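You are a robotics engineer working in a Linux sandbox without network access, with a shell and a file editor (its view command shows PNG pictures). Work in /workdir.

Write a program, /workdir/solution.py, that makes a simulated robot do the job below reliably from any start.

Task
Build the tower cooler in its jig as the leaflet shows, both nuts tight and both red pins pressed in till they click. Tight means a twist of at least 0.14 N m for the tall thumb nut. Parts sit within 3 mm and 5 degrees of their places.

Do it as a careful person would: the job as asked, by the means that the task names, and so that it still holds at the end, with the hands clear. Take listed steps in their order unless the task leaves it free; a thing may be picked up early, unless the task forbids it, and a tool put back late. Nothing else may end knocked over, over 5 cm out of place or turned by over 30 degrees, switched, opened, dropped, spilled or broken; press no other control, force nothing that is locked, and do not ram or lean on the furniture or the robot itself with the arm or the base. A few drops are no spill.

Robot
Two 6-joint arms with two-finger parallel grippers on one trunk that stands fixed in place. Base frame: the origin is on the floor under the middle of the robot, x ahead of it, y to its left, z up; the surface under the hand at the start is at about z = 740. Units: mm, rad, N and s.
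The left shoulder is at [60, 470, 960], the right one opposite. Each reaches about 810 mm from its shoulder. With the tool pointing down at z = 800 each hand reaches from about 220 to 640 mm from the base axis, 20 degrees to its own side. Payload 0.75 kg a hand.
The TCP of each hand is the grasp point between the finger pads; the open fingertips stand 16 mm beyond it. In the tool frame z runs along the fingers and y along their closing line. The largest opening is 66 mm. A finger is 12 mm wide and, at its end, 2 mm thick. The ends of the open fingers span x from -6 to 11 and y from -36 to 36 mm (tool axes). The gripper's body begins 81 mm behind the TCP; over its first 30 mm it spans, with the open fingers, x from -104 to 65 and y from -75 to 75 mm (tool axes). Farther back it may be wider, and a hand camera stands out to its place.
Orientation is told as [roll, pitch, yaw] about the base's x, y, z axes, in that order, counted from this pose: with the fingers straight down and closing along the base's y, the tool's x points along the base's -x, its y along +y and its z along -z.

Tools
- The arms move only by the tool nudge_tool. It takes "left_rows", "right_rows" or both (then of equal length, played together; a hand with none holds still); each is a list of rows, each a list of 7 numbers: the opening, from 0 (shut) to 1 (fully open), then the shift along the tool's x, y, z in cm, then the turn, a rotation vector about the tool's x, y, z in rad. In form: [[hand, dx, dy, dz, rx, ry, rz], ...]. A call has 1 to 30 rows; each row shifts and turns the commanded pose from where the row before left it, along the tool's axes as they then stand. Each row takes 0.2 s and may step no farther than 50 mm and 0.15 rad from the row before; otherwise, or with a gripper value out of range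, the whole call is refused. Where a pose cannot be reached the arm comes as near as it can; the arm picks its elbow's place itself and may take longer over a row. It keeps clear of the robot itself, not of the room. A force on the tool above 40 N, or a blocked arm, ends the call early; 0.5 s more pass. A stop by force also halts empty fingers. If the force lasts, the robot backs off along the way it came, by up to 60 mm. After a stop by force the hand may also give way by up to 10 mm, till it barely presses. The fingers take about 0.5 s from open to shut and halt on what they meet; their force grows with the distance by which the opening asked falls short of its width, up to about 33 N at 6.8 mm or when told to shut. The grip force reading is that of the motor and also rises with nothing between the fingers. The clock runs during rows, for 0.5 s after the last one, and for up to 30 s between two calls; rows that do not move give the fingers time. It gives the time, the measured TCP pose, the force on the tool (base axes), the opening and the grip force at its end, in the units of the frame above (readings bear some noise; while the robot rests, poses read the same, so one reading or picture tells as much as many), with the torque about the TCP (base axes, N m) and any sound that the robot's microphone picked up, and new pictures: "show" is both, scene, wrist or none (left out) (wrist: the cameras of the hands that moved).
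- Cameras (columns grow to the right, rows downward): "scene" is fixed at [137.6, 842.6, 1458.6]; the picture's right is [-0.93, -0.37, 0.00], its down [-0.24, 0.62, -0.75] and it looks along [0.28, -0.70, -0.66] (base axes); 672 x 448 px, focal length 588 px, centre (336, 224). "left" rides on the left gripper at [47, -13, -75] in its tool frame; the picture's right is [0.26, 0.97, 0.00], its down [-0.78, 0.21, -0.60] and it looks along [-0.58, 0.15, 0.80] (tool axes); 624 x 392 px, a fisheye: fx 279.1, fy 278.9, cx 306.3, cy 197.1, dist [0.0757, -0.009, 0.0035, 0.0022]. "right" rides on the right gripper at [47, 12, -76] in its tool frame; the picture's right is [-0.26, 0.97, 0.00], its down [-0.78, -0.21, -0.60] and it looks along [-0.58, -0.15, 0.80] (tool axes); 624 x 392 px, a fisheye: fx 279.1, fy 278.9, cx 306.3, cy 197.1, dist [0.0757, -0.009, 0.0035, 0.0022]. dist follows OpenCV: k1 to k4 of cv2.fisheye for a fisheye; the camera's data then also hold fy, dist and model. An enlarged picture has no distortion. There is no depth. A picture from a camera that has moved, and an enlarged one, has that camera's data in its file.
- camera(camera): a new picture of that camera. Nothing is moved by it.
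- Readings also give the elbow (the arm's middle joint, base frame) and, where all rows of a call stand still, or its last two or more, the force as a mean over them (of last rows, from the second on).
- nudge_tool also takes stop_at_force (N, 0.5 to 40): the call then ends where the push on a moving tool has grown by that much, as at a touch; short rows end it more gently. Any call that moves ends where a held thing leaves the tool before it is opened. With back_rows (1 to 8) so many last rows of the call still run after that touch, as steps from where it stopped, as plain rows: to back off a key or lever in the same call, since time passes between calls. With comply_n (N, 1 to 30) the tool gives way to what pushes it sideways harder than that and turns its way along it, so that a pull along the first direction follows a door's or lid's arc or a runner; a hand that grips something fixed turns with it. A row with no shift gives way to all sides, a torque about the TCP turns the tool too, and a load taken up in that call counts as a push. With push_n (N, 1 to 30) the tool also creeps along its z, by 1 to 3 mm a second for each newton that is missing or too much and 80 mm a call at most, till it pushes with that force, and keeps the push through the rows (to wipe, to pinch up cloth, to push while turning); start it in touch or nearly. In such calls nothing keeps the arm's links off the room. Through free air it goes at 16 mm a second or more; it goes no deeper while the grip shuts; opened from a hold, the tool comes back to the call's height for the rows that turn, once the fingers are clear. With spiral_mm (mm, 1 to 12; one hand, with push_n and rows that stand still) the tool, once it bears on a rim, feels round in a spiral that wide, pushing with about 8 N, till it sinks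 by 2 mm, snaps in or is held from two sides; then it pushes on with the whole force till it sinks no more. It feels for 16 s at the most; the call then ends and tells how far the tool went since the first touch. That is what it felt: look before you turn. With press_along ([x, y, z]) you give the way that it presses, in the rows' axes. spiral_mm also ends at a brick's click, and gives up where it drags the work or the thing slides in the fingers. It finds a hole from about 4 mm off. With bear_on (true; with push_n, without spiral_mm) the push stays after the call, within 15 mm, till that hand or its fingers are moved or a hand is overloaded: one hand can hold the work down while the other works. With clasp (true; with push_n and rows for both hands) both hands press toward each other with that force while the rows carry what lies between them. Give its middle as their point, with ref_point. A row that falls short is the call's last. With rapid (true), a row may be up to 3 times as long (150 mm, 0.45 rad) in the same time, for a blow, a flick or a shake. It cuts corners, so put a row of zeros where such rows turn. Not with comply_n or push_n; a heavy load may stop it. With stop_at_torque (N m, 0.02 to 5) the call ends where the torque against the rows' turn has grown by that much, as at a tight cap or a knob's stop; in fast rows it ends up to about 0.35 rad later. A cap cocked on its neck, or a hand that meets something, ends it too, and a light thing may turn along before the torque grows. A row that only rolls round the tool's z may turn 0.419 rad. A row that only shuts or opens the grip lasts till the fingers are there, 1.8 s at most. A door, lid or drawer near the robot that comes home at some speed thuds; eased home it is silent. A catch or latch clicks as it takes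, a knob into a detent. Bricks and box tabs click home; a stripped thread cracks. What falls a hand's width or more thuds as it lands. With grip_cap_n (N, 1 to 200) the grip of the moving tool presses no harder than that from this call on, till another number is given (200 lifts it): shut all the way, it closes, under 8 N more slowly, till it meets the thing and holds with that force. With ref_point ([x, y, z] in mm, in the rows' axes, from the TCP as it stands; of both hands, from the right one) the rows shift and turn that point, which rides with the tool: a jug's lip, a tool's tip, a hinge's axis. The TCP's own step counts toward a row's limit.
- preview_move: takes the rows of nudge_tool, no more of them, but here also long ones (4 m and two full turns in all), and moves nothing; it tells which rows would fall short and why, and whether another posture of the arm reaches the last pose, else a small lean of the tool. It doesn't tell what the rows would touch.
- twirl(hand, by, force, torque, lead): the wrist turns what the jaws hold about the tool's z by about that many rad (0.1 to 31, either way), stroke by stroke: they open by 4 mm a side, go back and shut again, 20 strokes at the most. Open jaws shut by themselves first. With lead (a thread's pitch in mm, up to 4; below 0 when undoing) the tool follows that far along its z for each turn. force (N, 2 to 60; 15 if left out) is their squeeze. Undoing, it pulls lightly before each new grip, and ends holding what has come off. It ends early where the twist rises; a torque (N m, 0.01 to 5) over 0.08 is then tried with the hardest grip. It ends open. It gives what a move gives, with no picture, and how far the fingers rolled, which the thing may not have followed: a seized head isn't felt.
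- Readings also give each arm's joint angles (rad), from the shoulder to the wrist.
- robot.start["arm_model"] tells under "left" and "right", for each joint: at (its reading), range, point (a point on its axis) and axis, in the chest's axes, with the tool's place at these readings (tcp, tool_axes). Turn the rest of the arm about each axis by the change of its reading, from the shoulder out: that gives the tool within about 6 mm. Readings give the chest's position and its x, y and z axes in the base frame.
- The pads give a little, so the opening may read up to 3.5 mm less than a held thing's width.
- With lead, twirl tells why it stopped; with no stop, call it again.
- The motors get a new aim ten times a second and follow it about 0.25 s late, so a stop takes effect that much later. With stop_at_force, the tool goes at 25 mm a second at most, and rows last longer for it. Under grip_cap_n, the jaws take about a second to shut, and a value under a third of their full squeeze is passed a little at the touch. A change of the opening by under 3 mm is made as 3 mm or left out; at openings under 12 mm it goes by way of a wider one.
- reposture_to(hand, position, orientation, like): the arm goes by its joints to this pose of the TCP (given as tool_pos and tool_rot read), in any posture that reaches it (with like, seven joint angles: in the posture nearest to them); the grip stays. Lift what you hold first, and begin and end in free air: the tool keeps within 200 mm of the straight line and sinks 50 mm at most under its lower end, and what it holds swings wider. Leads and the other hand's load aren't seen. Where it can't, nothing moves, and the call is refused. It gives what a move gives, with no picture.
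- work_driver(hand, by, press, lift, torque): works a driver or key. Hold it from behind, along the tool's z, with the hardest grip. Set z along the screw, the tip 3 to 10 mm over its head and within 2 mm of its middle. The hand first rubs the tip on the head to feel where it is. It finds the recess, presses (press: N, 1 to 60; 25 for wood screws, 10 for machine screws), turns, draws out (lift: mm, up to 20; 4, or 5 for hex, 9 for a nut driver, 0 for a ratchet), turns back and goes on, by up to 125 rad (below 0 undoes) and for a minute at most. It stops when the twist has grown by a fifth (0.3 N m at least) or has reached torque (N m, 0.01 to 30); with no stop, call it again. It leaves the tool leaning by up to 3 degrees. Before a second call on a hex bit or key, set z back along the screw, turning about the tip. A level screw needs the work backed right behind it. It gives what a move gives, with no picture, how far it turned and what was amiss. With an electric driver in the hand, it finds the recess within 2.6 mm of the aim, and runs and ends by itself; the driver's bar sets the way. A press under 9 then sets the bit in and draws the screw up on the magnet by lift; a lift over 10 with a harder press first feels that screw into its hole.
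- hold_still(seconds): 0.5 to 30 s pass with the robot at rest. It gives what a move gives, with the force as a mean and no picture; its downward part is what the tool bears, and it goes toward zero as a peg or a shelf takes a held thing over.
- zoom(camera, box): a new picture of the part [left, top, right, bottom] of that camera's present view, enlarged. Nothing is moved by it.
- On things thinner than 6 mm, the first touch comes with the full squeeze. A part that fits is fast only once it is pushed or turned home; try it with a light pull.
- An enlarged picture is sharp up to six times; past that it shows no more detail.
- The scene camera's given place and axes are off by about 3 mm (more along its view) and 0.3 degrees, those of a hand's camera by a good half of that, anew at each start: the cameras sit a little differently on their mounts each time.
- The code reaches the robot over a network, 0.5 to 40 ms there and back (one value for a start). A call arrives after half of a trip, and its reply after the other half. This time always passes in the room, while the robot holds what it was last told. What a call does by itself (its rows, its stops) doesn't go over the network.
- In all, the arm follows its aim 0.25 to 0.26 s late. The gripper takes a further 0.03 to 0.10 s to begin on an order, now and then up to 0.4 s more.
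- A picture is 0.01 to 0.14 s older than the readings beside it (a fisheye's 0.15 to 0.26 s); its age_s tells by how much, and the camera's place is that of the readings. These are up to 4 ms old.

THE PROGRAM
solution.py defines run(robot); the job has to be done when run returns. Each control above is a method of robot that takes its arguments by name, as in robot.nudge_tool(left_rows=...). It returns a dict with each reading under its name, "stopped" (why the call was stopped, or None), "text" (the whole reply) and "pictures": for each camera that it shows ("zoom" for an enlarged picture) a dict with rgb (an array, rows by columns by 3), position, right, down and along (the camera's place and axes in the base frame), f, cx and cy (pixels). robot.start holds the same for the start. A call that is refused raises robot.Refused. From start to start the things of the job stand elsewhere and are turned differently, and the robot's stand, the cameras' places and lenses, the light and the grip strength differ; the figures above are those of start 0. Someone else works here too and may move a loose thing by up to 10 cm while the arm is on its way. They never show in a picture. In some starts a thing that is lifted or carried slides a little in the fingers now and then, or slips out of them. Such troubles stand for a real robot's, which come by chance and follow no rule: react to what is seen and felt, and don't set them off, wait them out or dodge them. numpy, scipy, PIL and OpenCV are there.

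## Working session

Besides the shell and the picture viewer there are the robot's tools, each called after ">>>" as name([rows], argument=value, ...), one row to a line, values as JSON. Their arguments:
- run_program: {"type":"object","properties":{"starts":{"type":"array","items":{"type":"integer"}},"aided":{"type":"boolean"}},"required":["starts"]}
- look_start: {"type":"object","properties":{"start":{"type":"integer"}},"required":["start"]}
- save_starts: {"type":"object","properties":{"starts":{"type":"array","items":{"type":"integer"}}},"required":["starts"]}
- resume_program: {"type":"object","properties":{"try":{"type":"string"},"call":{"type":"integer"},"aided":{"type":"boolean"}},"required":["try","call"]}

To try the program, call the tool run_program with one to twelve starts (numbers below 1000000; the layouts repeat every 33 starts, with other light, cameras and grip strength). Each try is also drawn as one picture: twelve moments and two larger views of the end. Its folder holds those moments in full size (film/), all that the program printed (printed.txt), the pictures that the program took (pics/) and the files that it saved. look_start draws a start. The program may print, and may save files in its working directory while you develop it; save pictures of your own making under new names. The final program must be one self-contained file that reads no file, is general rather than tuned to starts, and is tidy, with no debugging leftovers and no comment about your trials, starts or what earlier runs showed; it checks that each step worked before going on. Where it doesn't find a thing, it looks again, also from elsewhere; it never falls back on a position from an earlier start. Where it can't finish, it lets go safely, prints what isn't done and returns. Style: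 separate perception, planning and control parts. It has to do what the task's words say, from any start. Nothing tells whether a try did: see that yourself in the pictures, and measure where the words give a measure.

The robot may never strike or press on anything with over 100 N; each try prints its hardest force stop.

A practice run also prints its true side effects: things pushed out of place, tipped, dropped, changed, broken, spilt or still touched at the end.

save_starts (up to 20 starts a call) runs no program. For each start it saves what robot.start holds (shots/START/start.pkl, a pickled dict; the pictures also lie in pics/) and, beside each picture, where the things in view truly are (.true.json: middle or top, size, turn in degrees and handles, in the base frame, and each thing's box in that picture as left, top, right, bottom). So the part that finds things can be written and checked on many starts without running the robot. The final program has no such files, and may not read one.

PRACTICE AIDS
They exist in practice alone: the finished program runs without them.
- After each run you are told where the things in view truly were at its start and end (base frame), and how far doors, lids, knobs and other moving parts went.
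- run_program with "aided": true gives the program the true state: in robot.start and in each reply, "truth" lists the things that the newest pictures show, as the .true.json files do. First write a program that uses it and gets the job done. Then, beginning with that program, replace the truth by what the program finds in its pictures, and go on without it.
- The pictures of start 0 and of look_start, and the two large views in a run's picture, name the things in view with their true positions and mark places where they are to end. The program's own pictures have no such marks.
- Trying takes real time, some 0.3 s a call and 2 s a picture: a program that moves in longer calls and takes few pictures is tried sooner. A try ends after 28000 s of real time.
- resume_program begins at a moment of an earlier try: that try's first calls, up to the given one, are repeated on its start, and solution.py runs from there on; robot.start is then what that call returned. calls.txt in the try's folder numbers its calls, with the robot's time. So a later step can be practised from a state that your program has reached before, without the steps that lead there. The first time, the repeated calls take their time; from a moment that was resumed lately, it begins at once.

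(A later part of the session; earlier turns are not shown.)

```bash
cd /workdir; awk '/CHECKPOINT 18/{f=1} f' runs/041_start20/log.txt | grep -v "look " | head -32 | cut -c1-180; grep -i "pin" runs/041_start20/log.txt | head -20 | cut -c1-170; awk '/CHECKPOINT 0/{f=1} /CHECKPOINT 1 /{f=0} f' runs/041_start20/log.txt | grep -v "eased\|look " | sed -n 1,40p | cut -c1-150
```

```text
[1088 1373] CHECKPOINT 18 call 1088 cpu 92 wall 2478
[1089 1373] jig fit 0.52 170 [415.68 -94.65 740.01]
[1089 1373] seated fit 0.68 500 [-0.9 -0.3 -0.3  0.1  2.2  0.2]
[1106 1414] examined [ 366.63 -111.73  816.46] [(red pin, np.float64(0.88), array([ 370.33, -113.16,  754.56]), array([-0.6 ,  0.8 , -0.09]))]
[1106 1414] TROUBLE Misplaced('the red pin seems to be out of reach') 
[1114 1444] examined [ 366.32 -116.77  816.46] [(red pin, np.float64(0.91), array([ 370.42, -115.73,  752.64]), array([ 1.  , -0.05, -0.01]))]
[1115 1444] jig fit 0.46 280 [415.71 -94.65 740.01]
[1115 1444] seated fit 0.68 499 [-1.1 -1.5 -2.5  0.   2.9  0.2]
[1115 1444] TROUBLE Misplaced('the red pin seems to be out of reach') 
[1123 1473] examined [ 367.25 -115.54  816.46] [(red pin, np.float64(0.94), array([ 369.02, -113.61,  752.76]), array([-0.6 ,  0.8 , -0.07]))]
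[1124 1473] jig fit 0.46 344 [415.8  -94.61 740.01]
[1124 1473] seated fit 0.64 500 [-1.4 -0.4 -1.1 -0.   2.4  0.2]
[1124 1473] TROUBLE Misplaced('the red pin seems to be out of reach') 
[1132 1502] examined [ 366.67 -116.39  816.45] [(red pin, np.float64(0.89), array([ 371.19, -115.43,  751.98]), array([-0.76,  0.65, -0.01]))]
[1133 1502] jig fit 0.47 292 [415.83 -94.6  740.  ]
[1133 1502] seated fit 0.68 500 [-0.9 -1.5 -1.8 -0.   2.8  0.2]
[1133 1502] TROUBLE Misplaced('the red pin seems to be out of reach') 
[1141 1533] examined [ 366.53 -116.16  816.45] [(red pin, np.float64(0.94), array([ 369.38, -113.77,  753.45]), array([ 0.7 ,  0.71, -0.08]))]
[1142 1533] jig fit 0.5 341 [415.93 -94.57 739.99]
[1142 1533] seated fit 0.67 500 [-1.1 -0.4 -0.7 -0.   2.4  0.2]
[1142 1533] TROUBLE Misplaced('the red pin seems to be out of reach') 
[1150 1563] examined [ 366.59 -116.58  816.44] [(red pin, np.float64(0.82), array([ 372.22, -113.68,  750.98]), array([ 0.58,  0.81, -0.01]))]
[1151 1563] jig fit 0.47 289 [415.96 -94.56 739.99]
[1151 1563] seated fit 0.67 500 [-1.  -1.6 -2.1 -0.1  2.9  0.1]
[1151 1563] TROUBLE Misplaced('the red pin seems to be out of reach') 
[1159 1592] examined [ 367.72 -115.52  816.44] [(red pin, np.float64(0.94), array([ 369.38, -113.07,  752.66]), array([ 0.06,  0.99, -0.08]))]
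[1160 1592] jig fit 0.5 339 [416.04 -94.53 739.98]
[1160 1592] seated fit 0.66 500 [-1.2 -0.4 -1.  -0.   2.3  0.2]
[1160 1592] TROUBLE Misplaced('the red pin seems to be out of reach') 
[1168 1622] examined [ 366.88 -116.59  816.44] [(red pin, np.float64(0.87), array([ 371.33, -114.72,  751.79]), array([ 0.94, -0.34, -0.01]))]
[1169 1622] jig fit 0.45 288 [416.07 -94.53 739.98]
[1169 1622] seated fit 0.66 500 [-1.1 -1.5 -2.  -0.1  2.8  0.2]
[37 59] blob [593. 355.] 2458 pin block 0.27 0.36 [ 310. -218.]
[37 59] blob [332. 387.] 3238 pin block 0.67 0.67 [ 514. -454.]
[37 59] blob [516. 333.] 325 red pin 0.84 0.84 [ 219. -390.]
[542 671] second opinion 0.55 (0.56, np.float64(1.0), 0)
[635 837] second opinion 0.58 (0.58, np.float64(0.0), 0)
[1047 1325] MOVE red pin [ 226.87 -381.59  747.04] right direct 4.7 lean 45.0 45.0
[1049 1332] blob [306. 333.] 243 red pin 0.84 0.84 [ 220. -390.]
[1049 1332] second opinion 0.84 (0.84, np.float64(0.0), 0)
[1049 1332] pick fit red pin 0.84 228 [ 0.  -1.3  0.5 -0.7  0.  -0. ]
[1075 1362] pick fit red pin 0.69 113 [-0.1  0.   0.2 -0.  -0.2  0.4]
[1106 1414] examined [ 366.63 -111.73  816.46] [(red pin, np.float64(0.88), array([ 370.33, -113.16,  754.56]), array([-0.6 ,  0.8 , -0.09]))]
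[1106 1414] TROUBLE Misplaced('the red pin seems to be out of reach') 
[1114 1444] examined [ 366.32 -116.77  816.46] [(red pin, np.float64(0.91), array([ 370.42, -115.73,  752.64]), array([ 1.  , -0.05, -0.01]))]
[1115 1444] TROUBLE Misplaced('the red pin seems to be out of reach') 
[1123 1473] examined [ 367.25 -115.54  816.46] [(red pin, np.float64(0.94), array([ 369.02, -113.61,  752.76]), array([-0.6 ,  0.8 , -0.07]))]
[1124 1473] TROUBLE Misplaced('the red pin seems to be out of reach') 
[1132 1502] examined [ 366.67 -116.39  816.45] [(red pin, np.float64(0.89), array([ 371.19, -115.43,  751.98]), array([-0.76,  0.65, -0.01]))]
[1133 1502] TROUBLE Misplaced('the red pin seems to be out of reach') 
[1141 1533] examined [ 366.53 -116.16  816.45] [(red pin, np.float64(0.94), array([ 369.38, -113.77,  753.45]), array([ 0.7 ,  0.71, -0.08]))]
[1142 1533] TROUBLE Misplaced('the red pin seems to be out of reach') 
[77 164] CHECKPOINT 0 call 77 cpu 29 wall 325
[77 164] MOVE base [ 247.45 -103.21  754.88] right direct 0.5 lean 0.0 0.0
[80 174] pick fit base 0.68 500 [-0.5 -0.7 -0.   0.  -0.  -0.1]
[86 179] gripped 51.7 32.4 [ 0.3  0.3  0.4  0.  -0.   0. ]
[89 184] load fit 0.64 500 [ 0.3 -0.3  0.7  0.4  0.3  0.3]
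[89 184] jig fit 0.73 500 [415.99 -95.2  740.04]
[91 186]   at [-0.29 -0.42 55.14] [-0.24  0.21 -0.11] [ 1.2  1.1 -1.6] 51.7
[92 187]   at [-0.03 -0.05 49.95] [-0.24  0.2  -0.14] [-0.5  0.5 -1.2] 51.7
[93 187] load fit 0.66 500 [ 0.  -0.  -0.  -0.  -0.   0.1]
[93 187] jig fit 0.71 500 [415.92 -95.26 740.03]
[94 188]   at [-0.34 -0.45 45.17] [-0.25  0.09 -0.11] [ 1.3  0.3 -1.5] 51.7
[95 189]   at [-0.15 -0.13 43.3 ] [-0.14 -0.03 -0.12] [ 0.6  0.9 -1.6] 51.7
[96 190]   at [-0.75 -0.43 39.5 ] [-0.15  0.08 -0.15] [ 0.6  1.4 -1.5] 51.7
[97 190]   at [ 0.14 -0.73 35.52] [-0.04  0.06 -0.18] [ 0.3  0.6 -1.5] 51.7
[98 191]   at [ 0.26 -0.82 30.75] [ 0.06 -0.07 -0.21] [ 0.6  1.1 -1. ] 51.7
[99 192]   at [ 0.31 -0.85 23.75] [ 0.05  0.02 -0.14] [ 0.5  0.6 -0.8] 51.7
[100 192]   at [ 0.42 -0.89 14.75] [ 0.03 -0.   -0.13] [ 0.3 -0.7 -0.5] 51.7
[101 193]   at [ 0.68 -0.7  13.25] [ 0.03 -0.12 -0.13] [ 0.  -2.9  6.4] 51.7
[102 196] rubbed 2
[102 196]   at [ 0.23 -0.72 12.9 ] [ 0.2   0.2  -0.09] [-1.  -3.5  7.6] 51.7
[103 197]   at [ 0.84 -0.65 12.76] [ 0.48  0.08 -0.16] [-4.  -7.3 24.1] 51.7
[104 200] rubbed 3
[104 200]   at [ 0.58 -0.74 12.9 ] [ 0.2   0.09 -0.15] [ 1.6 -1.4 10.2] 51.7
[107 203]   at [ 0.26  0.96 55.72] [0.07 0.16 0.21] [-0.5  0.5 -1.1] 51.7
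[108 204]   at [ 0.21  0.44 51.62] [0.06 0.14 0.18] [ 1.5  1.4 -0.7] 51.7
[109 204] load fit 0.66 500 [ 0.1  0.  -0.   0.1 -0.6  0. ]
[109 204] jig fit 0.71 500 [415.86 -95.32 740.03]
[110 205]   at [-0.75 -0.43 46.95] [-0.36  0.1   0.19] [ 1.4  1.5 -0.8] 51.7
[111 206]   at [-0.64 -0.18 43.99] [-0.14 -0.03  0.16] [ 0.5  1.1 -1. ] 51.7
[112 207]   at [-0.61  0.   39.19] [-0.15  0.07  0.25] [ 0.5  0.3 -0.9] 51.7
[113 207]   at [-0.96 -0.52 34.58] [-0.16  0.06  0.22] [ 1.3  1.4 -1.3] 51.7
[114 208]   at [-1.43 -0.33 28.67] [-0.17  0.17  0.18] [ 1.8  1.  -1.2] 51.7
[115 209]   at [ 0.07 -0.2  23.42] [ 0.1  -0.07 -0.14] [ 0.2  0.9 -0.8] 51.7
[116 210]   at [ 0.09 -0.11 15.24] [ 0.19 -0.08 -0.25] [ 0.2 -0.5 -1.4] 51.7
[117 210]   at [ 0.36 -0.21 14.15] [ 0.25 -0.21 -0.14] [-2.8 -3.1  5.3] 51.7
[118 214] rubbed 2.5
[118 214]   at [-0.49 -0.43 13.61] [ 0.08  0.19 -0.14] [-0.4 -0.4  4.5] 51.7
[119 214]   at [ 0.49 -0.08 13.56] [ 0.31  0.12 -0.14] [-4.2 -5.  13.4] 51.7
[120 217] rubbed 3.5
[120 217]   at [ 0.32 -0.55 13.31] [ 0.08  0.2  -0.42] [-0.1  0.7 10.1] 51.7
```

```bash
cd /workdir; ls; wc -l src/*.py; cat src/f_plan.py
```

```text
dev
pics
runs
shots
solution.py
src
src_030
src_031
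src_034
src_035
src_036
src_038
start0
v
   250 src/a_geometry.py
   267 src/b_parts.py
    84 src/c_kinematics.py
   173 src/d_edges.py
   240 src/e_world.py
   382 src/e_x_find.py
   168 src/e_xx_fallen.py
   116 src/e_y_tower.py
   468 src/f_plan.py
   205 src/g_arm.py
   214 src/h_scout.py
   296 src/i_handle.py
   142 src/j_fasten.py
   187 src/k_job.py
  3192 total


# =====================================================================================
# Planning: room, viewpoints, routes and grips
# =====================================================================================

class Mishap(Exception):
    """A step went otherwise than planned; it may work when tried again."""


TRUNK = (Shape().box((0, 181), 600, (TABLE, 845))
         .box((0, 140), (380, 560), (845, 960)).box((0, 140), (-560, -380), (845, 960)).done(50))
HAND_CLOUD = palm_shape().add(*fingers_at(FULL_OPENING)[0]).add(*fingers_at(FULL_OPENING)[1]).done(16).cloud


def lean_of(T):
    return np.arccos(np.clip(-T[..., 2, 2], -1, 1))


class Room:
    """The space that the things leave free as they stand now, above the given floor."""

    def __init__(self, world, apart=(), floor=TABLE, spare=2.0, more=()):
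        self.clouds = [carry(thing.where(), thing.shape.cloud) for thing in world.things
                       if thing not in apart and not isinstance(thing.parent, Hand)] + list(more)
        self.lows = np.reshape([cloud.min(0) for cloud in self.clouds], (-1, 3))
        self.highs = np.reshape([cloud.max(0) for cloud in self.clouds], (-1, 3))
        self.floor, self.spare = floor, spare

    def distance(self, shape, W, limit, floor_spare=0.0):
        corners = carry(W, shape.corners)
        low, high = corners.min(0), corners.max(0)
        least = min(limit, low[2] - self.floor + floor_spare)
        for index in np.flatnonzero((self.lows < high + limit).all(1) & (self.highs > low - limit).all(1)):
            cloud = self.clouds[index]
            cloud = cloud[((cloud > low - limit) & (cloud < high + limit)).all(1)]
            if len(cloud) and least > -3:
                least = min(least, shape.distance(carry(inv(W), cloud), max(least, 0.1)))
        return least

    def highest(self, spot, reach):
        """The height of the highest thing near the spot."""
        return max((height_near(cloud, spot, reach) for cloud in self.clouds), default=TABLE)

    def clearance(self, chain, q, opening, limit=8.0, load=None):
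        """The room round the arm; the farther a link is from the fingers, the more it needs."""
        forearm, T, _, _ = chain.links(q)
        bodies = [(shape, T @ U, 0.0, 3.0) for shape, U in fingers_at(opening)]
        bodies += [(PALM, T, self.spare, 0.0), (FOREARM, forearm, 10.0, 0.0)]
        limit = TRUNK.distance(carry(chain.pose(q - chain.offset.value), HAND_CLOUD), limit + 2) - 2
        if load is not None:
            bodies.append((load.shape, T @ load.T, 0.0, 0.0))
            limit = TRUNK.distance(carry(T @ load.T, load.shape.corners), limit)
        for shape, W, spare, floor_spare in bodies:
            limit = min(limit, self.distance(shape, W, limit + spare, floor_spare) - spare)
            if limit < -2:
                break
        return limit


def neighbours(world, thing, within):
    """The loose parts that come so near the thing."""
    cloud = carry(thing.where(), thing.shape.cloud)
    return [other for other in world.things if other is not thing and other.parent is None and other.kind in PARTS
            and other.shape.distance(carry(inv(other.T), cloud), within) < within]


def is_covered(world, thing):
    """Whether a loose part lies on the thing."""
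    room = Room(world, set(world.things) - set(neighbours(world, thing, 4)), floor=0)
    return any(room.distance(thing.shape, shift(z=rise) @ thing.where(), 1) < -1.5 for rise in (5, 10, 16))


def steepness(way):
    """The cost of looking at something from this way, when a view from straight above is best."""
    return (np.arccos(min(way[2], 1)) / 0.4) ** 2


def slant(way, best=rad(25)):
    """The same, when a view from aside is best."""
    return ((np.arccos(min(way[2], 1)) - best) / 0.25) ** 2


def viewpoint(room, hand, point, distance, unlike=(), dislike=steepness):
    """Joint angles at which the camera sees the point from a way that is liked, and unlike from these tool poses."""
    chain, eye, squint = hand.chain, hand.mount.T[:3, 3], rad(14)
    back = np.arctan2(*(chain.shoulder - point)[1::-1])
    ways = [(0.0, 0.0)] + list(itertools.product(rad([14, 27, 40, 52]), back + rad([0, 45, -45, 100, -100, 180])))
    turns = np.array([rot_z(side) @ rot_y(tilt) @ rot_z(roll) @ POINTING_DOWN @ rot_y(squint)
                      for tilt, side in ways for roll in rad(24) * np.arange(15)])
    poses = np.array([pose(R, point - R @ (eye + distance * rot_y(-squint)[:, 2])) for R in turns])
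    angles, rays = chain.joints(poses), turns @ rot_y(-squint)[:, 2]
    cost = chain.strain(poses) + np.repeat([dislike(-ray) for ray in rays[::15]], 15)
    cost += 0.4 * np.abs(angles - hand.joints()).max(1)
    for T in unlike:
        cost += 3 * np.exp(np.einsum("ijk,jk->i", turns, T[:3, :3]) - 3)
        cost += 2 * np.exp(-(np.linalg.norm(rays - T[:3, :3] @ rot_y(-squint)[:, 2], axis=1) / 0.25) ** 2)
    for index in np.argsort(cost)[:60]:
        if np.isfinite(cost[index]) and room.clearance(chain, angles[index], FULL_OPENING, 25) > 20:
            return angles[index]
    return None


def between(chain, a, b, pitch=12.0):
    """Joint angles from a to b, b included, in small steps of the tool."""
    travel = norm(chain.pose(a)[:3, 3] - chain.pose(b)[:3, 3]) + 150 * np.abs(b - a).max()
    return list(np.linspace(a, b, int(travel / pitch) + 2)[1:])


def straight(chain, A, B, pitch=5.0):
    """Joint angles along the tool's straight line from A to B, B included."""
    change = gap(A, B)
    count = int((norm(change[:3]) + 150 * norm(change[3:])) / pitch) + 1
    return list(chain.joints(np.array([A @ step(change * t) for t in np.arange(1, count + 1) / count]), 602))


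def route(room, hand, start, end, opening):
    """The lowest way between two postures that keeps clear of everything."""
    chain = hand.chain
    A, B = chain.pose(start), chain.pose(end)
    if norm(A[:3, 3] - B[:3, 3]) < 1 and np.abs(start - end).max() < 0.01:
        return [end]
    roomy = 14.0
    ends = [room.clearance(chain, q, opening, roomy, hand.load) for q in (start, end)]

    def free(path, widening):
        tools = np.array([chain.pose(q)[:3, 3] for q in [start] + path])
        turns = np.abs(np.diff([start] + path, axis=0)).max(1)
        run = np.cumsum(np.linalg.norm(np.diff(tools, axis=0), axis=1) + 60 * turns)
        need = np.minimum(roomy, np.minimum(ends[0] + widening * run, ends[1] + widening * (run[-1] - run)) - 1.5)
        need = np.maximum(need, min(*ends, 3.5) - 1.5)
        order = np.argsort(np.arange(len(path)) * 0.618 % 1)
        return all(room.clearance(chain, path[i], opening, max(need[i], 0) + 0.5, hand.load) >= need[i] for i in order)

    def rise(T, level, backwards):
        way = -T[:3, 2] if backwards else UP
        return shift(*(way * max(level - T[2, 3], 0) / max(way[2], 0.5))) @ T

    lowest = min(A[2, 3], B[2, 3])
    levels = lowest + np.array([0, 25, 55, 90, 130, 175, 230, 300])
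    for widening, level, backwards in itertools.product((0.08, 0.02, -0.03), levels, (False, True)):
        up, down = (straight(chain, T, rise(T, level, backwards), 10) for T in (A, B))
        path = up + between(chain, up[-1], down[-1]) + down[-2::-1] + [end]
        if (widening < 0 or chain.play(np.array(path)).min() > -0.05) and free(path, widening):
            return path
    raise Mishap(f"no free way for the {hand.name} hand")


def present_grip(hand):
    """The grip in which the hand holds its load, as a list."""
    return [Grip(inv(hand.load.T), hand.width, 0)]


class Holds:
    """What it costs one hand to hold a kind of part at each of some poses, by each of its grips.

    The tool has to get to the given heights over the pose and `back` behind it. Reach is
    weighed at once; room is checked only for the holds that come into question.
    Grips that are given have been taken already, and make do with less room."""

    def __init__(self, room, hand, kind, poses, heights, back, gap_mm, lean_weight, grips=None):
        self.room, self.hand, self.heights, self.back, self.gap = room, hand, heights, back, gap_mm
        self.grips, self.need = (kind.grips, 0.8) if grips is None else (grips, -0.7)
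        self.parts = np.array(poses)[:, None] @ kind.twins
        self.tools = self.parts[:, None] @ np.array([grip.T for grip in self.grips])[:, None]
        lean = lean_of(self.tools)
        self.cost = np.where(lean < rad(80), lean_weight * lean ** 2, np.inf)
        for cost, tools in zip(self.cost, self.tools):
            able = np.isfinite(cost)
            cost[able] += np.max([hand.chain.strain(T) for T in self.stations(tools[able])], axis=0)
        for T in hand.shunned:
            near = np.linalg.norm(self.tools[..., :3, 3] - T[:3, 3], axis=-1) < 70
            self.cost += 6 * near * np.exp(4 * (np.einsum("...jk,jk", self.tools[..., :3, :3], T[:3, :3]) - 3))
        self.checked = np.zeros(self.cost.shape, bool)

    def stations(self, T):
        return [shift(z=h) @ T for h in self.heights] + ([T @ shift(z=-self.back)] if self.back else [])

    def best(self):
        """The least cost for each pose and grip."""
        return self.cost.min(2)

    def cheapest(self, extra=0.0):
        """The index of the best hold, with an extra cost for each pose; None if there is none."""
        while True:
            costs = self.best() + np.reshape(extra, (-1, 1))
            place, grip = np.unravel_index(costs.argmin(), costs.shape)
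            if not np.isfinite(costs.min()):
                return None
            if self.confirm(place, grip):
                return self.choice(place, grip)

    def choice(self, place, grip):
        return place, grip, int(self.cost[place, grip].argmin())

    def confirm(self, place, grip):
        """Whether the best twin's cost already counts its room; if not, it does from now on."""
        index, chain = self.choice(place, grip), self.hand.chain
        if self.checked[index]:
            return True
        room, width = 5.0, self.grips[grip].width
        tool, wide = self.tools[index], min(width + 2 * self.gap, FULL_OPENING)
        on_the_way = [(tool @ shift(z=-back), wide) for back in np.arange(14, self.back, 14)]
        for T, opening in [*itertools.product(self.stations(tool), (wide, width - 2)), *on_the_way]:
            room = min(room, self.room.clearance(chain, chain.joints(T), opening, room)) if room > self.need else room
        self.cost[index] += ((5 - room) / 2.5) ** 2 if room > self.need else np.inf
        self.checked[index] = True
        return False


class Transfer:
    """One hand's move of a part from one of the `take` poses to one of the `put` poses, in one grip."""

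    def __init__(self, take, put):
        self.take, self.put, self.hand = take, put, take.hand
        self.liking = np.array([grip.cost for grip in take.grips])

    def costs(self):
        """The cost for each pair of poses and each grip."""
        return self.take.best()[:, None] + self.put.best()[None] + self.liking

    def confirm(self, source, target, grip):
        return self.take.confirm(source, grip) and self.put.confirm(target, grip)

    def plan(self, source, target, grip, cost):
        index, part, chosen = self.take.choice(source, grip), self.take.parts[source, 0], self.take.grips[grip]
        grip = Grip(inv(part) @ self.take.tools[index], chosen.width, chosen.cost)
        return Move(self.hand, grip, self.put.parts[target, 0], cost)


class Move:
    """Which hand takes a part in which grip, and where it puts it."""

    def __init__(self, hand, grip, target, cost):
        self.hand, self.grip, self.target, self.cost = hand, grip, target, cost


def cheapest(*stages):
    """The first move of the best chain, or None. A stage holds each hand's transfer, and ends where the next begins."""
    while True:
        costs, onward = [np.array([transfer.costs() for transfer in stage]) for stage in stages], [np.zeros(1)]
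        for cost in costs[::-1]:
            onward.insert(0, (cost.min((0, 3)) + onward[0]).min(1))
        if not np.isfinite(onward[0][0]):
            return None
        source, chain = 0, []
        for stage, cost, rest in zip(stages, costs, onward[1:]):
            total = cost[:, source] + rest[:, None]
            which, target, grip = np.unravel_index(total.argmin(), total.shape)
            chain.append((stage[which], source, target, grip))
            source = target
        if all(transfer.confirm(*index) for transfer, *index in chain):
            return chain[0][0].plan(*chain[0][1:], float(onward[0][0]))


class Planner:
    """Chooses how to get a part to its seat."""

    BACK_OFF, PICK_GAP, RELEASE_GAP = 55.0, 5.0, 3.0

    def __init__(self, world, table):
        self.world, self.table = world, table

    def taking(self, room, hand, kind, poses, lift=30.0):
        return Holds(room, hand, kind, poses, (0, lift), self.BACK_OFF, self.PICK_GAP, 2.0)

    def seating(self, room, hand, seat, target, grips=None):
        """A fan is best held by its faces, so that its foot cannot swing into the fins."""
        heights = seat.short, (seat.short + seat.entry) / 2, seat.entry + 25
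        holds = Holds(room, hand, seat.kind, [target], heights, 0, self.RELEASE_GAP, 4.0, grips)
        holds.cost += 10 * (seat.kind is FAN) * np.abs([[grip.T[1, 1]] for grip in holds.grips])
        return holds

    def laying(self, room, hand, kind, poses, grips=None):
        holds = Holds(room, hand, kind, poses, (0, 30), 0, self.PICK_GAP, 2.0, grips)
        holds.cost += self.table.brink(np.array(poses)[:, :3, 3])[:, None, None]
        return holds

    def free_spots(self, room, kind, near):
        """Yield points on the table that may have room for the kind, the nearest and roomiest first."""
        table, taken = self.table, np.ones(self.table.SIZE, np.uint8)
        for cloud in room.clouds:
            taken[table.cells(cloud)] = 0
        free = cv2.distanceTransform(cv2.erode(taken, np.ones((3, 3))), cv2.DIST_L2, 5) * table.CELL + table.CELL
        free = np.minimum(free, table.inland - 10)
        cost = np.linalg.norm(table.points[..., :2] - near[:2], axis=2) + 20 * table.brink(table.points)
        cost += 3 * np.maximum(kind.shape.radius + 30 - free, 0)
        cost[free < kind.shape.radius / 2 + 12] = np.inf
        while np.isfinite(cost.min()):
            spot = table.points[np.unravel_index(cost.argmin(), cost.shape)]
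            cost[np.linalg.norm(table.points - spot, axis=2) < 45] = np.inf
            yield spot

    def resting_poses(self, room, thing, near):
        """Where the thing could wait: a pipe in the rack, and any part at free spots, turned every way."""
        kind, poses, upward = thing.kind, [], thing.where()[2, 2]
        if kind is PIPE:
            slots = [self.world.all(RACK)[0].T @ shift(x, 0, 4.5) for x in RACK_PLACES]
            others = [pipe.where()[:3, 3] for pipe in self.world.all(PIPE) if pipe is not thing]
            poses = [W for W in slots if all(norm(other - W[:3, 3]) > 15 for other in others)]
            if upward > 0.7:
                return poses
        rests = kind.rests[:2 if kind is NUT or upward < -0.7 else 1]
        rests = rests + [UPRIGHT] * (kind is PIN and isinstance(thing.parent, Hand))
        if all(abs(rest[2, 2] - upward) > 0.6 for rest in rests):
            rests.append(kind.nearest_rest(thing.where()))
        for spot, rest in ((spot, rest) for spot in self.free_spots(room, kind, near) for rest in rests):
            middle = carry(rest, kind.shape.middle) * (1, 1, 0)
            yaws = rad(np.arange(0, 360 / (len(kind.twins) if rest[2, 2] > 0.99 else 1), 22.5))
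            turned = [pose(rot_z(yaw), spot - rot_z(yaw) @ middle) @ rest for yaw in yaws]
            poses += [W for W in turned
                      if room.distance(kind.shape, W, 9, 20) > 8 and self.table.carries(carry(W, kind.shape.corners))]
            if len(poses) > 80:
                break
        return poses

    def leaving_poses(self, room, thing):
        """Where a held thing could be left just as it leans now: at free spots, on the table or a little over it."""
        W, middle = thing.where(), thing.middle()
        W = shift(-middle[0], -middle[1], -carry(W, thing.shape.corners)[:, 2].min()) @ W
        spots = itertools.islice(self.free_spots(room, thing.kind, middle), 5)
        ways = itertools.product(spots, rad(np.arange(0, 360, 45)), (0, 8))
        return [pose(rot_z(yaw), spot + height * UP) @ W for spot, yaw, height in ways]

    def shut_in(self, thing, tower):
        """Whether no hand could take the thing once these clouds stand in the jig, even with all other parts gone."""
        later = Room(self.world, [other for other in self.world.things if other.kind in PARTS], more=tower)
        return not any(self.taking(later, hand, thing.kind, [thing.where()]).cheapest() for hand in self.world.hands)

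    def huddle(self, thing, shove):
        """The thing and, with `shove`, the loose parts that lie against it, which the fingers may push aside."""
        return [thing] + (neighbours(self.world, thing, 12) if shove else [])

    def pulls(self, thing, room):
        """The shifts along the table for which the thing has room."""
        W, middle = thing.where(), thing.middle()
        need = min(2.0, room.distance(thing.shape, W, 4, 20) - 1)
        margin = 45 if self.table.carries(middle, 50) else 14

        def free(pull):
            roomy = room.distance(thing.shape, shift(*pull) @ W, 4, 20) > need
            return roomy and self.table.carries(middle + 1.2 * pull, margin)

        rays = [[rot_z(way)[:, 0] * length for length in range(10, 161, 10)] for way in rad(np.arange(0, 360, 15))]
        return np.reshape([pull for ray in rays for pull in list(itertools.takewhile(free, ray))[1:]], (-1, 3))

    def drag(self, thing, partway=False, shove=False):
        """For a thing that no grip reaches: a hand, its pose with the fingertips on the thing, and a level shift.

        Best is a shift to where the thing can be gripped. With `partway`, one toward the place that the hands
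        reach well will do; with `shove`, one that pushes other parts aside."""
        world, room = self.world, Room(self.world, self.huddle(thing, shove))
        pulls, spots, options = self.pulls(thing, room), thing.top_spots(), []
        for hand in world.hands if len(pulls) else ():
            if best_poke(room, hand, spots, (30 * UP, 0 * UP), 52)[1] is None:
                continue
            gain = norm(thing.middle()[:2] - self.meeting_place(hand))
            gain -= np.linalg.norm((thing.middle() + pulls)[:, :2] - self.meeting_place(hand), axis=1)
            options += [(60 - gain[index] / 10, hand, pulls[index]) for index in np.flatnonzero(gain * partway > 8)]
            for taker in world.hands:
                holds = self.taking(room, taker, thing.kind, [shift(*pull) @ thing.where() for pull in pulls])
                for hold in itertools.islice(iter(lambda: holds.cheapest(np.linalg.norm(pulls, axis=1) / 30), None), 3):
                    options.append((holds.cost[hold] + norm(pulls[hold[0]]) / 30, hand, pulls[hold[0]]))
                    holds.cost[np.linalg.norm(pulls - pulls[hold[0]], axis=1) < 25] = np.inf
        tried = []
        for _, hand, pull in sorted(options, key=lambda option: option[0]):
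            if len(tried) < 30 and all(other is not hand or norm(pull - before) > 18 for other, before in tried):
                tried.append((hand, pull))
                way = np.linspace(0 * pull, pull, int(norm(pull) / 22) + 2)
                T = best_poke(room, hand, spots, (30 * UP, *way), 52)[1]
                if T is not None:
                    return hand, T, pull
        return self.drag(thing, True, True) if partway and not shove else None

    @staticmethod
    def meeting_place(hand=None):
        """A point that both hands reach well, or this one a little better."""
        return np.array([310.0, -40.0 * hand.chain.side if hand else 0.0])

    def moves(self, thing, seat, tower=(), shove=False):
        """The best direct move of the thing to its seat, and a function for the best first move of a relay.

        `tower` holds the clouds of what will have been built between the relay's two moves."""
        world, kind = self.world, thing.kind
        room, later = Room(world, [thing]), Room(world, [thing], more=tower)
        about = Room(world, self.huddle(thing, shove))
        takes = [self.taking(about, hand, kind, [thing.where()], 45.0 if thing.parent else 30.0)
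                 for hand in world.hands]
        seats = [self.seating(later, hand, seat, world.all(JIG)[0].T @ seat.T) for hand in world.hands]

        def by_relay():
            reaching = [take.hand for take in takes if np.isfinite(take.cost).any()]
            poses = self.resting_poses(room, thing, self.meeting_place(reaching[0] if len(reaching) == 1 else None))
            if not poses:
                return None
            lays = [self.laying(room, hand, kind, poses) for hand in world.hands]
            retakes = [self.taking(later, hand, kind, poses) for hand in world.hands]
            first, second, last = (list(map(Transfer, *ends))
                                   for ends in ((takes, lays), (retakes, lays), (retakes, seats)))
            return cheapest(first, last) or cheapest(first, second, last)

        return cheapest(list(map(Transfer, takes, seats))), by_relay

    def choose(self, things, seat, shove=False):
        """One of the things, its next move (None if no grip reaches it), and whether that leads to the seat."""
        things = [thing for thing in things if not is_covered(self.world, thing)] or things
        options = [(thing, *self.moves(thing, seat, shove=shove)) for thing in things]
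        options.sort(key=lambda option: option[1].cost if option[1] else np.inf)
        first, direct, _ = options[0]
        if direct is None or direct.cost > 9:
            for thing, _, by_relay in options:
                move = by_relay()
                if move and (direct is None or move.cost + 3 < direct.cost):
                    return thing, move, False
        return (first, direct, True) if direct or shove else self.choose(things, seat, True)


def rolls_about(room, chain, axis, need):
    """The longest run of free tool poses that roll about the axis with the closing line nearly level."""
    tools = axis @ ROLLS
    angles, best = chain.joints(tools), []
    able = np.isfinite(chain.strain(tools)) & (np.abs(tools[:, 2, 1]) < np.sin(rad(10)))
    free = [ok and room.clearance(chain, q, NUT_HEAD + 5, 4) > need for ok, q in zip(able, angles)]
    for first in np.flatnonzero(free):
        run, after = [first], (first + 1) % len(ROLLS)
        while len(run) < 34 and free[after] and (angles[after, 5] - angles[run[-1], 5]) * chain.side > 0:
            run, after = run + [after], (after + 1) % len(ROLLS)
        best = max(best, run, key=len)
    return tools[best]


def best_stroke(world, nut, foot):
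    """The hand and the tool's poses for a long roll that turns the nut, with as little lean as reach allows.

    A deep grip well within reach is tried first, then ever tighter ones."""
    room, best = Room(world, [nut], spare=-1.5), (0.0, None, None)
    for height, reach, need, enough in ((25.5, 580, 2, 11), (29.5, 587, 2, 4), (29.5, 587, 1, 3),
                                        (31, 584, 2, 1.3), (31, 590, 1, 1.3), (31, 597, -0.5, 0)):
        for hand, side in itertools.product(world.hands, rad(np.arange(0, 360, 6))):
            axes = np.array([pose(rot_z(side) @ rot_y(lean) @ POINTING_DOWN, foot + height * UP)
                             for lean in rad(np.arange(40))])
            axes = axes @ shift(z=4 - FINGER_TIP)
            within = np.flatnonzero(hand.chain.span(axes) < reach)
            if len(within) and (within[0] or not side):
                tools = rolls_about(room, hand.chain, axes[within[0]], need)
                merit = min(len(tools) - 1, 24) * (1 - 1.5 * lean_of(axes[within[0]]) ** 2 - 0.003 * within[0])
                if merit > best[0]:
                    best = merit, hand, tools
        if best[0] > enough:
            break
    debug("stroke", height, reach, need, best[0])
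    return best[1:]


def best_poke(room, hand, points, shifts, most_lean):
    """The cost and the tool's pose at which the fingertips best bear on one of the points, with room for the shifts."""
    ways = itertools.product(*(rad(np.arange(0, end, by)) for end, by in ((most_lean + 1, 4), (360, 15), (360, 45))))
    turns = np.array([pose(rot_z(side) @ rot_y(lean) @ POINTING_DOWN @ rot_z(roll)) for lean, side, roll in ways])
    edges = np.c_[-np.tanh(turns[:, 2, :2] / 0.12) * (4.5, POKING_OPENING / 2 + 1), np.full(len(turns), FINGER_TIP)]
    turns[:, :3, 3] = -np.einsum("ijk,ik->ij", turns[:, :3, :3], edges)
    tools = np.concatenate([shift(*point) @ turns for point in points])
    cost = 6 * lean_of(tools) ** 2 + 12 * tools[:, 2, 1] ** 2
    cost += np.max([hand.chain.strain(shift(*by) @ tools) for by in shifts], axis=0)
    for index in np.argsort(cost)[:min(600, np.isfinite(cost).sum())]:
        postures = (hand.chain.joints(shift(*by) @ tools[index]) for by in shifts[::-1])
        if all(room.clearance(hand.chain, q, POKING_OPENING, 4) > 3 for q in postures):
            return cost[index], tools[index]
    return np.inf, None
```

```bash
cd /workdir; cat src/k_job.py; cat /tmp/d8.py
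```

```text
# =====================================================================================
# The job, step by step
# =====================================================================================

class Job:
    """Takes the leaflet's steps one after the other."""

    def __init__(self, robot):
        self.robot, self.world, self.to_do, self.done = robot, World(robot.start), leaflet_steps(), []
        self.arms = [Arm(robot, self.world, hand) for hand in self.world.hands]
        self.scout = Scout(self.world, self.arms)
        self.planner = Planner(self.world, self.scout.table)
        self.tower = self.handler = self.seat = self.trouble = None

    def mishaps(self):
        """What is worth another try; that includes a picture which leaves a fit without an answer."""
        return Mishap, self.robot.Refused, ArithmeticError, ValueError, cv2.error

    def persist(self, action, *args, tries=10):
        """Do the action; after a mishap, find out how things stand and do it again."""
        self.trouble = None
        for _ in range(tries):
            try:
                if self.trouble:
                    self.recover()
                return action(*args)
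            except self.mishaps() as trouble:
                print(f"{trouble}; trying again")
                debug("TROUBLE", repr(trouble), "" if isinstance(trouble, Mishap) else traceback.format_exc())
                self.trouble = trouble
        raise Stuck(str(self.trouble))

    def recover(self):
        """Free the hands, and find what has gone astray."""
        astray = [self.trouble.thing] if isinstance(self.trouble, Misplaced) else []
        for arm in self.arms:
            astray += self.free(arm)
        for thing in astray:
            self.scout.find_again(thing)

    def free(self, arm):
        """Lift the hand clear and put its load down; gives a list of what it has lost."""
        if arm.parked or self.handler is None:
            return []
        arm.reposture(arm.hand.reading)
        lost = self.account_for(arm.hand.load) if arm.hand.load and not arm.holds() else []
        self.handler.rise_clear(arm, max(20, int(TABLE + 110 - arm.hand.where()[2, 3])))
        if arm.hand.load:
            self.handler.put_aside(arm)
        return lost

    def account_for(self, thing):
        """A part that has slipped is looked for in its seat if it was over it; else it is astray."""
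        seat, T = self.seat or self.to_do[0], inv(self.tower.jig.T) @ thing.where()
        target = min(seat.T @ seat.kind.twins, key=lambda twin: norm(gap(twin, T)[3:]))
        if thing.kind is seat.kind and norm((T - target)[:2, 3]) < 4:
            self.tower.enter(seat, thing, target)
            return []
        self.world.forget(thing)
        return [thing]

    def loose(self, kind):
        """The parts of the kind that are still to be built in; one that is stuck in the jig comes first."""
        things = [thing for thing in self.world.all(kind) if thing not in self.tower.parts.values()]
        return [thing for thing in things if thing.parent is self.tower.jig] or things

    def relay(self, thing, move):
        debug("MOVE", thing.kind, thing.middle(), move.hand.name, "relay", round(move.cost, 1), move.target[:3, 3], "lean", np.degrees(lean_of(thing.where() @ move.grip.T)).round(), np.degrees(lean_of(move.grip.T)).round())
        arm = self.scout.call(move.hand)
        self.handler.pick(arm, thing, move.grip)
        self.handler.lay_down(arm, thing, [move.target])

    def clear_around(self, thing):
        """Carry off one of the loose parts next to the thing; gives whether there was a way to."""
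        seats = {seat.kind: seat for seat in self.to_do}
        for other in neighbours(self.world, thing, 40):
            move = other.kind in seats and self.planner.moves(other, seats[other.kind])[1]()
            if move and norm(move.target[:2, 3] - thing.middle()[:2]) > 170:
                self.relay(other, move)
                return True
        return False

    def bring_nearer(self, thing, move):
        """Carry the thing by the move or, without one, drag it or make room for that; gives whether there was a way."""
        if move:
            self.relay(thing, move)
            return True
        plan = self.planner.drag(thing)
        if plan is None and self.clear_around(thing):
            return True
        plan = plan or self.planner.drag(thing, True)
        if plan:
            self.handler.drag(thing, *plan)
        return plan is not None

    def make_way(self):
        """Move the parts that the growing tower would shut in to where they can be reached."""
        planner, jig, left = self.planner, self.tower.jig, []
        for index, seat in enumerate(self.to_do):
            tower = [carry(jig.T @ other.home, other.kind.shape.cloud) for other in self.to_do[:index]]
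            for _ in range(10 * (self.to_do[index - 1].kind is not seat.kind)):
                near = [thing for thing in self.loose(seat.kind)
                        if thing not in left and norm(thing.middle() - jig.middle()) < 260]
                thing = next((thing for thing in near if planner.shut_in(thing, tower)), None)
                if thing is None:
                    break
                debug("RESCUE", thing.kind, thing.middle())
                if not self.bring_nearer(thing, planner.moves(thing, seat, tower)[1]()):
                    left.append(thing)

    def fetch(self, seat):
        """Get a part for the seat into a grip in which it can be seated."""
        for _ in range(12):
            if not self.scout.seek(seat.kind, sum(other.kind is seat.kind for other in self.tower.parts) + 1):
                raise Stuck(f"no {seat.kind} was found")
            things = self.loose(seat.kind)
            thing, move, direct = self.planner.choose(things, seat)
            if move and direct:
                debug("MOVE", thing.kind, thing.middle(), move.hand.name, "direct", round(move.cost, 1), "lean", np.degrees(lean_of(thing.where() @ move.grip.T)).round(), np.degrees(lean_of(move.grip.T)).round())
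                arm = self.scout.call(move.hand)
                self.handler.pick(arm, thing, move.grip)
                return arm, thing
            if not any(self.bring_nearer(other, move) for other in ([thing] if move else things)):
                break
        raise Misplaced(things[0], "seems to be out of reach")

    def fit_part(self, seat):
        """Seat the part unless it is there, check it, and fasten it if it is a nut or a pin."""
        handler, tower, self.seat = self.handler, self.tower, seat
        if seat not in tower.parts:
            handler.seat_part(*self.fetch(seat), seat)
        sits = handler.inspect(seat, seat.travel)
        if not sits and not seat.travel and tower.in_line(seat):
            handler.poke(seat, (4, 7))
            sits = handler.inspect(seat)
        if not sits and not (seat.travel and tower.in_line(seat)):
            tower.parts.pop(seat)
            raise Mishap(f"the {seat.kind} does not sit in its place")
        if seat.travel:
            (screw_down if seat.kind is NUT else press_home)(handler, seat)
        tower.settle(seat)

    def take_step(self, seat):
        """Fit a part, after checking the loose ones that it will shut in, and after a mishap the last one too."""
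        if seat not in self.tower.parts:
            for other in self.done:
                if not other.travel and (seat.covers(other) or self.trouble and other is self.done[-1]):
                    self.fit_part(other)
        self.fit_part(seat)

    def prepare(self):
        """Calibrate the hands, find all things, and move those that the tower would shut in."""
        self.persist(self.scout.survey, tries=4)
        self.tower = Tower(self.world)
        self.handler = Handler(self.scout, self.planner, self.tower)
        self.persist(self.make_way)

    def advance(self):
        """Take the next step."""
        for arm in self.arms:
            arm.clicks = 0
        self.persist(self.take_step, self.to_do[0])
        self.done.append(self.to_do.pop(0))

    def withdraw(self):
        """Put down what is still held, and take both hands away."""
        for arm, again in itertools.product(self.arms, range(3)):
            try:
                if again or self.to_do:
                    self.free(arm)
                self.scout.park(arm)
            except self.mishaps() as trouble:
                print(trouble)


def run(robot):
    job = Job(robot)
    try:
        job.prepare()
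        while job.to_do:
            job.advance()
    except Exception as trouble:
        print(f"Giving up: {trouble}")
    job.withdraw()
    print("Not done: " + ", ".join(seat.kind.name for seat in job.to_do) if job.to_do else "The cooler is built.")
exec(open('/workdir/dev/lib.py').read())
job=load_ck('/workdir/runs/041_start22/ck_08.pkl'); w=job.world
th=job.loose(job.to_do[0].kind)[0]; print(th.middle(), carry(th.where(),th.shape.corners).min(0),carry(th.where(),th.shape.corners).max(0))
room=Room(w,[th]); h=w.hands[0]
H=job.planner.taking(room,h,th.kind,[th.where()])
print('finite',np.isfinite(H.cost).sum())
for g in range(len(H.grips)):
    for t in range(H.cost.shape[2]):
        if np.isfinite(H.cost[0,g,t]):
            T=H.tools[0,g,t]; q=h.chain.joints(T); wide=min(H.grips[g].width+10,66)
            print(g,t,'w',H.grips[g].width,'cost %.1f'%H.cost[0,g,t],'z',T[:3,2].round(2),'x',T[:3,0].round(2),'trunk %.1f'%(TRUNK.distance(carry(h.chain.pose(q-h.chain.offset.value),HAND_CLOUD),30)),'load %.1f'%TRUNK.distance(carry(th.where(),th.shape.corners),30),'all %.1f'%room.clearance(h.chain,q,wide,8))
print('pulls',len(job.planner.pulls(th,room)), job.scout.table.carries(th.middle(),14), job.scout.table.carries(th.middle(),5))
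print(best_poke(room,h,th.top_spots(),(30*UP,0*UP),52)[0])
job=load_ck('/workdir/runs/041_start20/ck_18.pkl'); w=job.world
for t in w.things:
    if t.kind in (PIN,)+FIXTURES: print(t.kind,t.middle().round(),t.parent and t.parent.kind)
```

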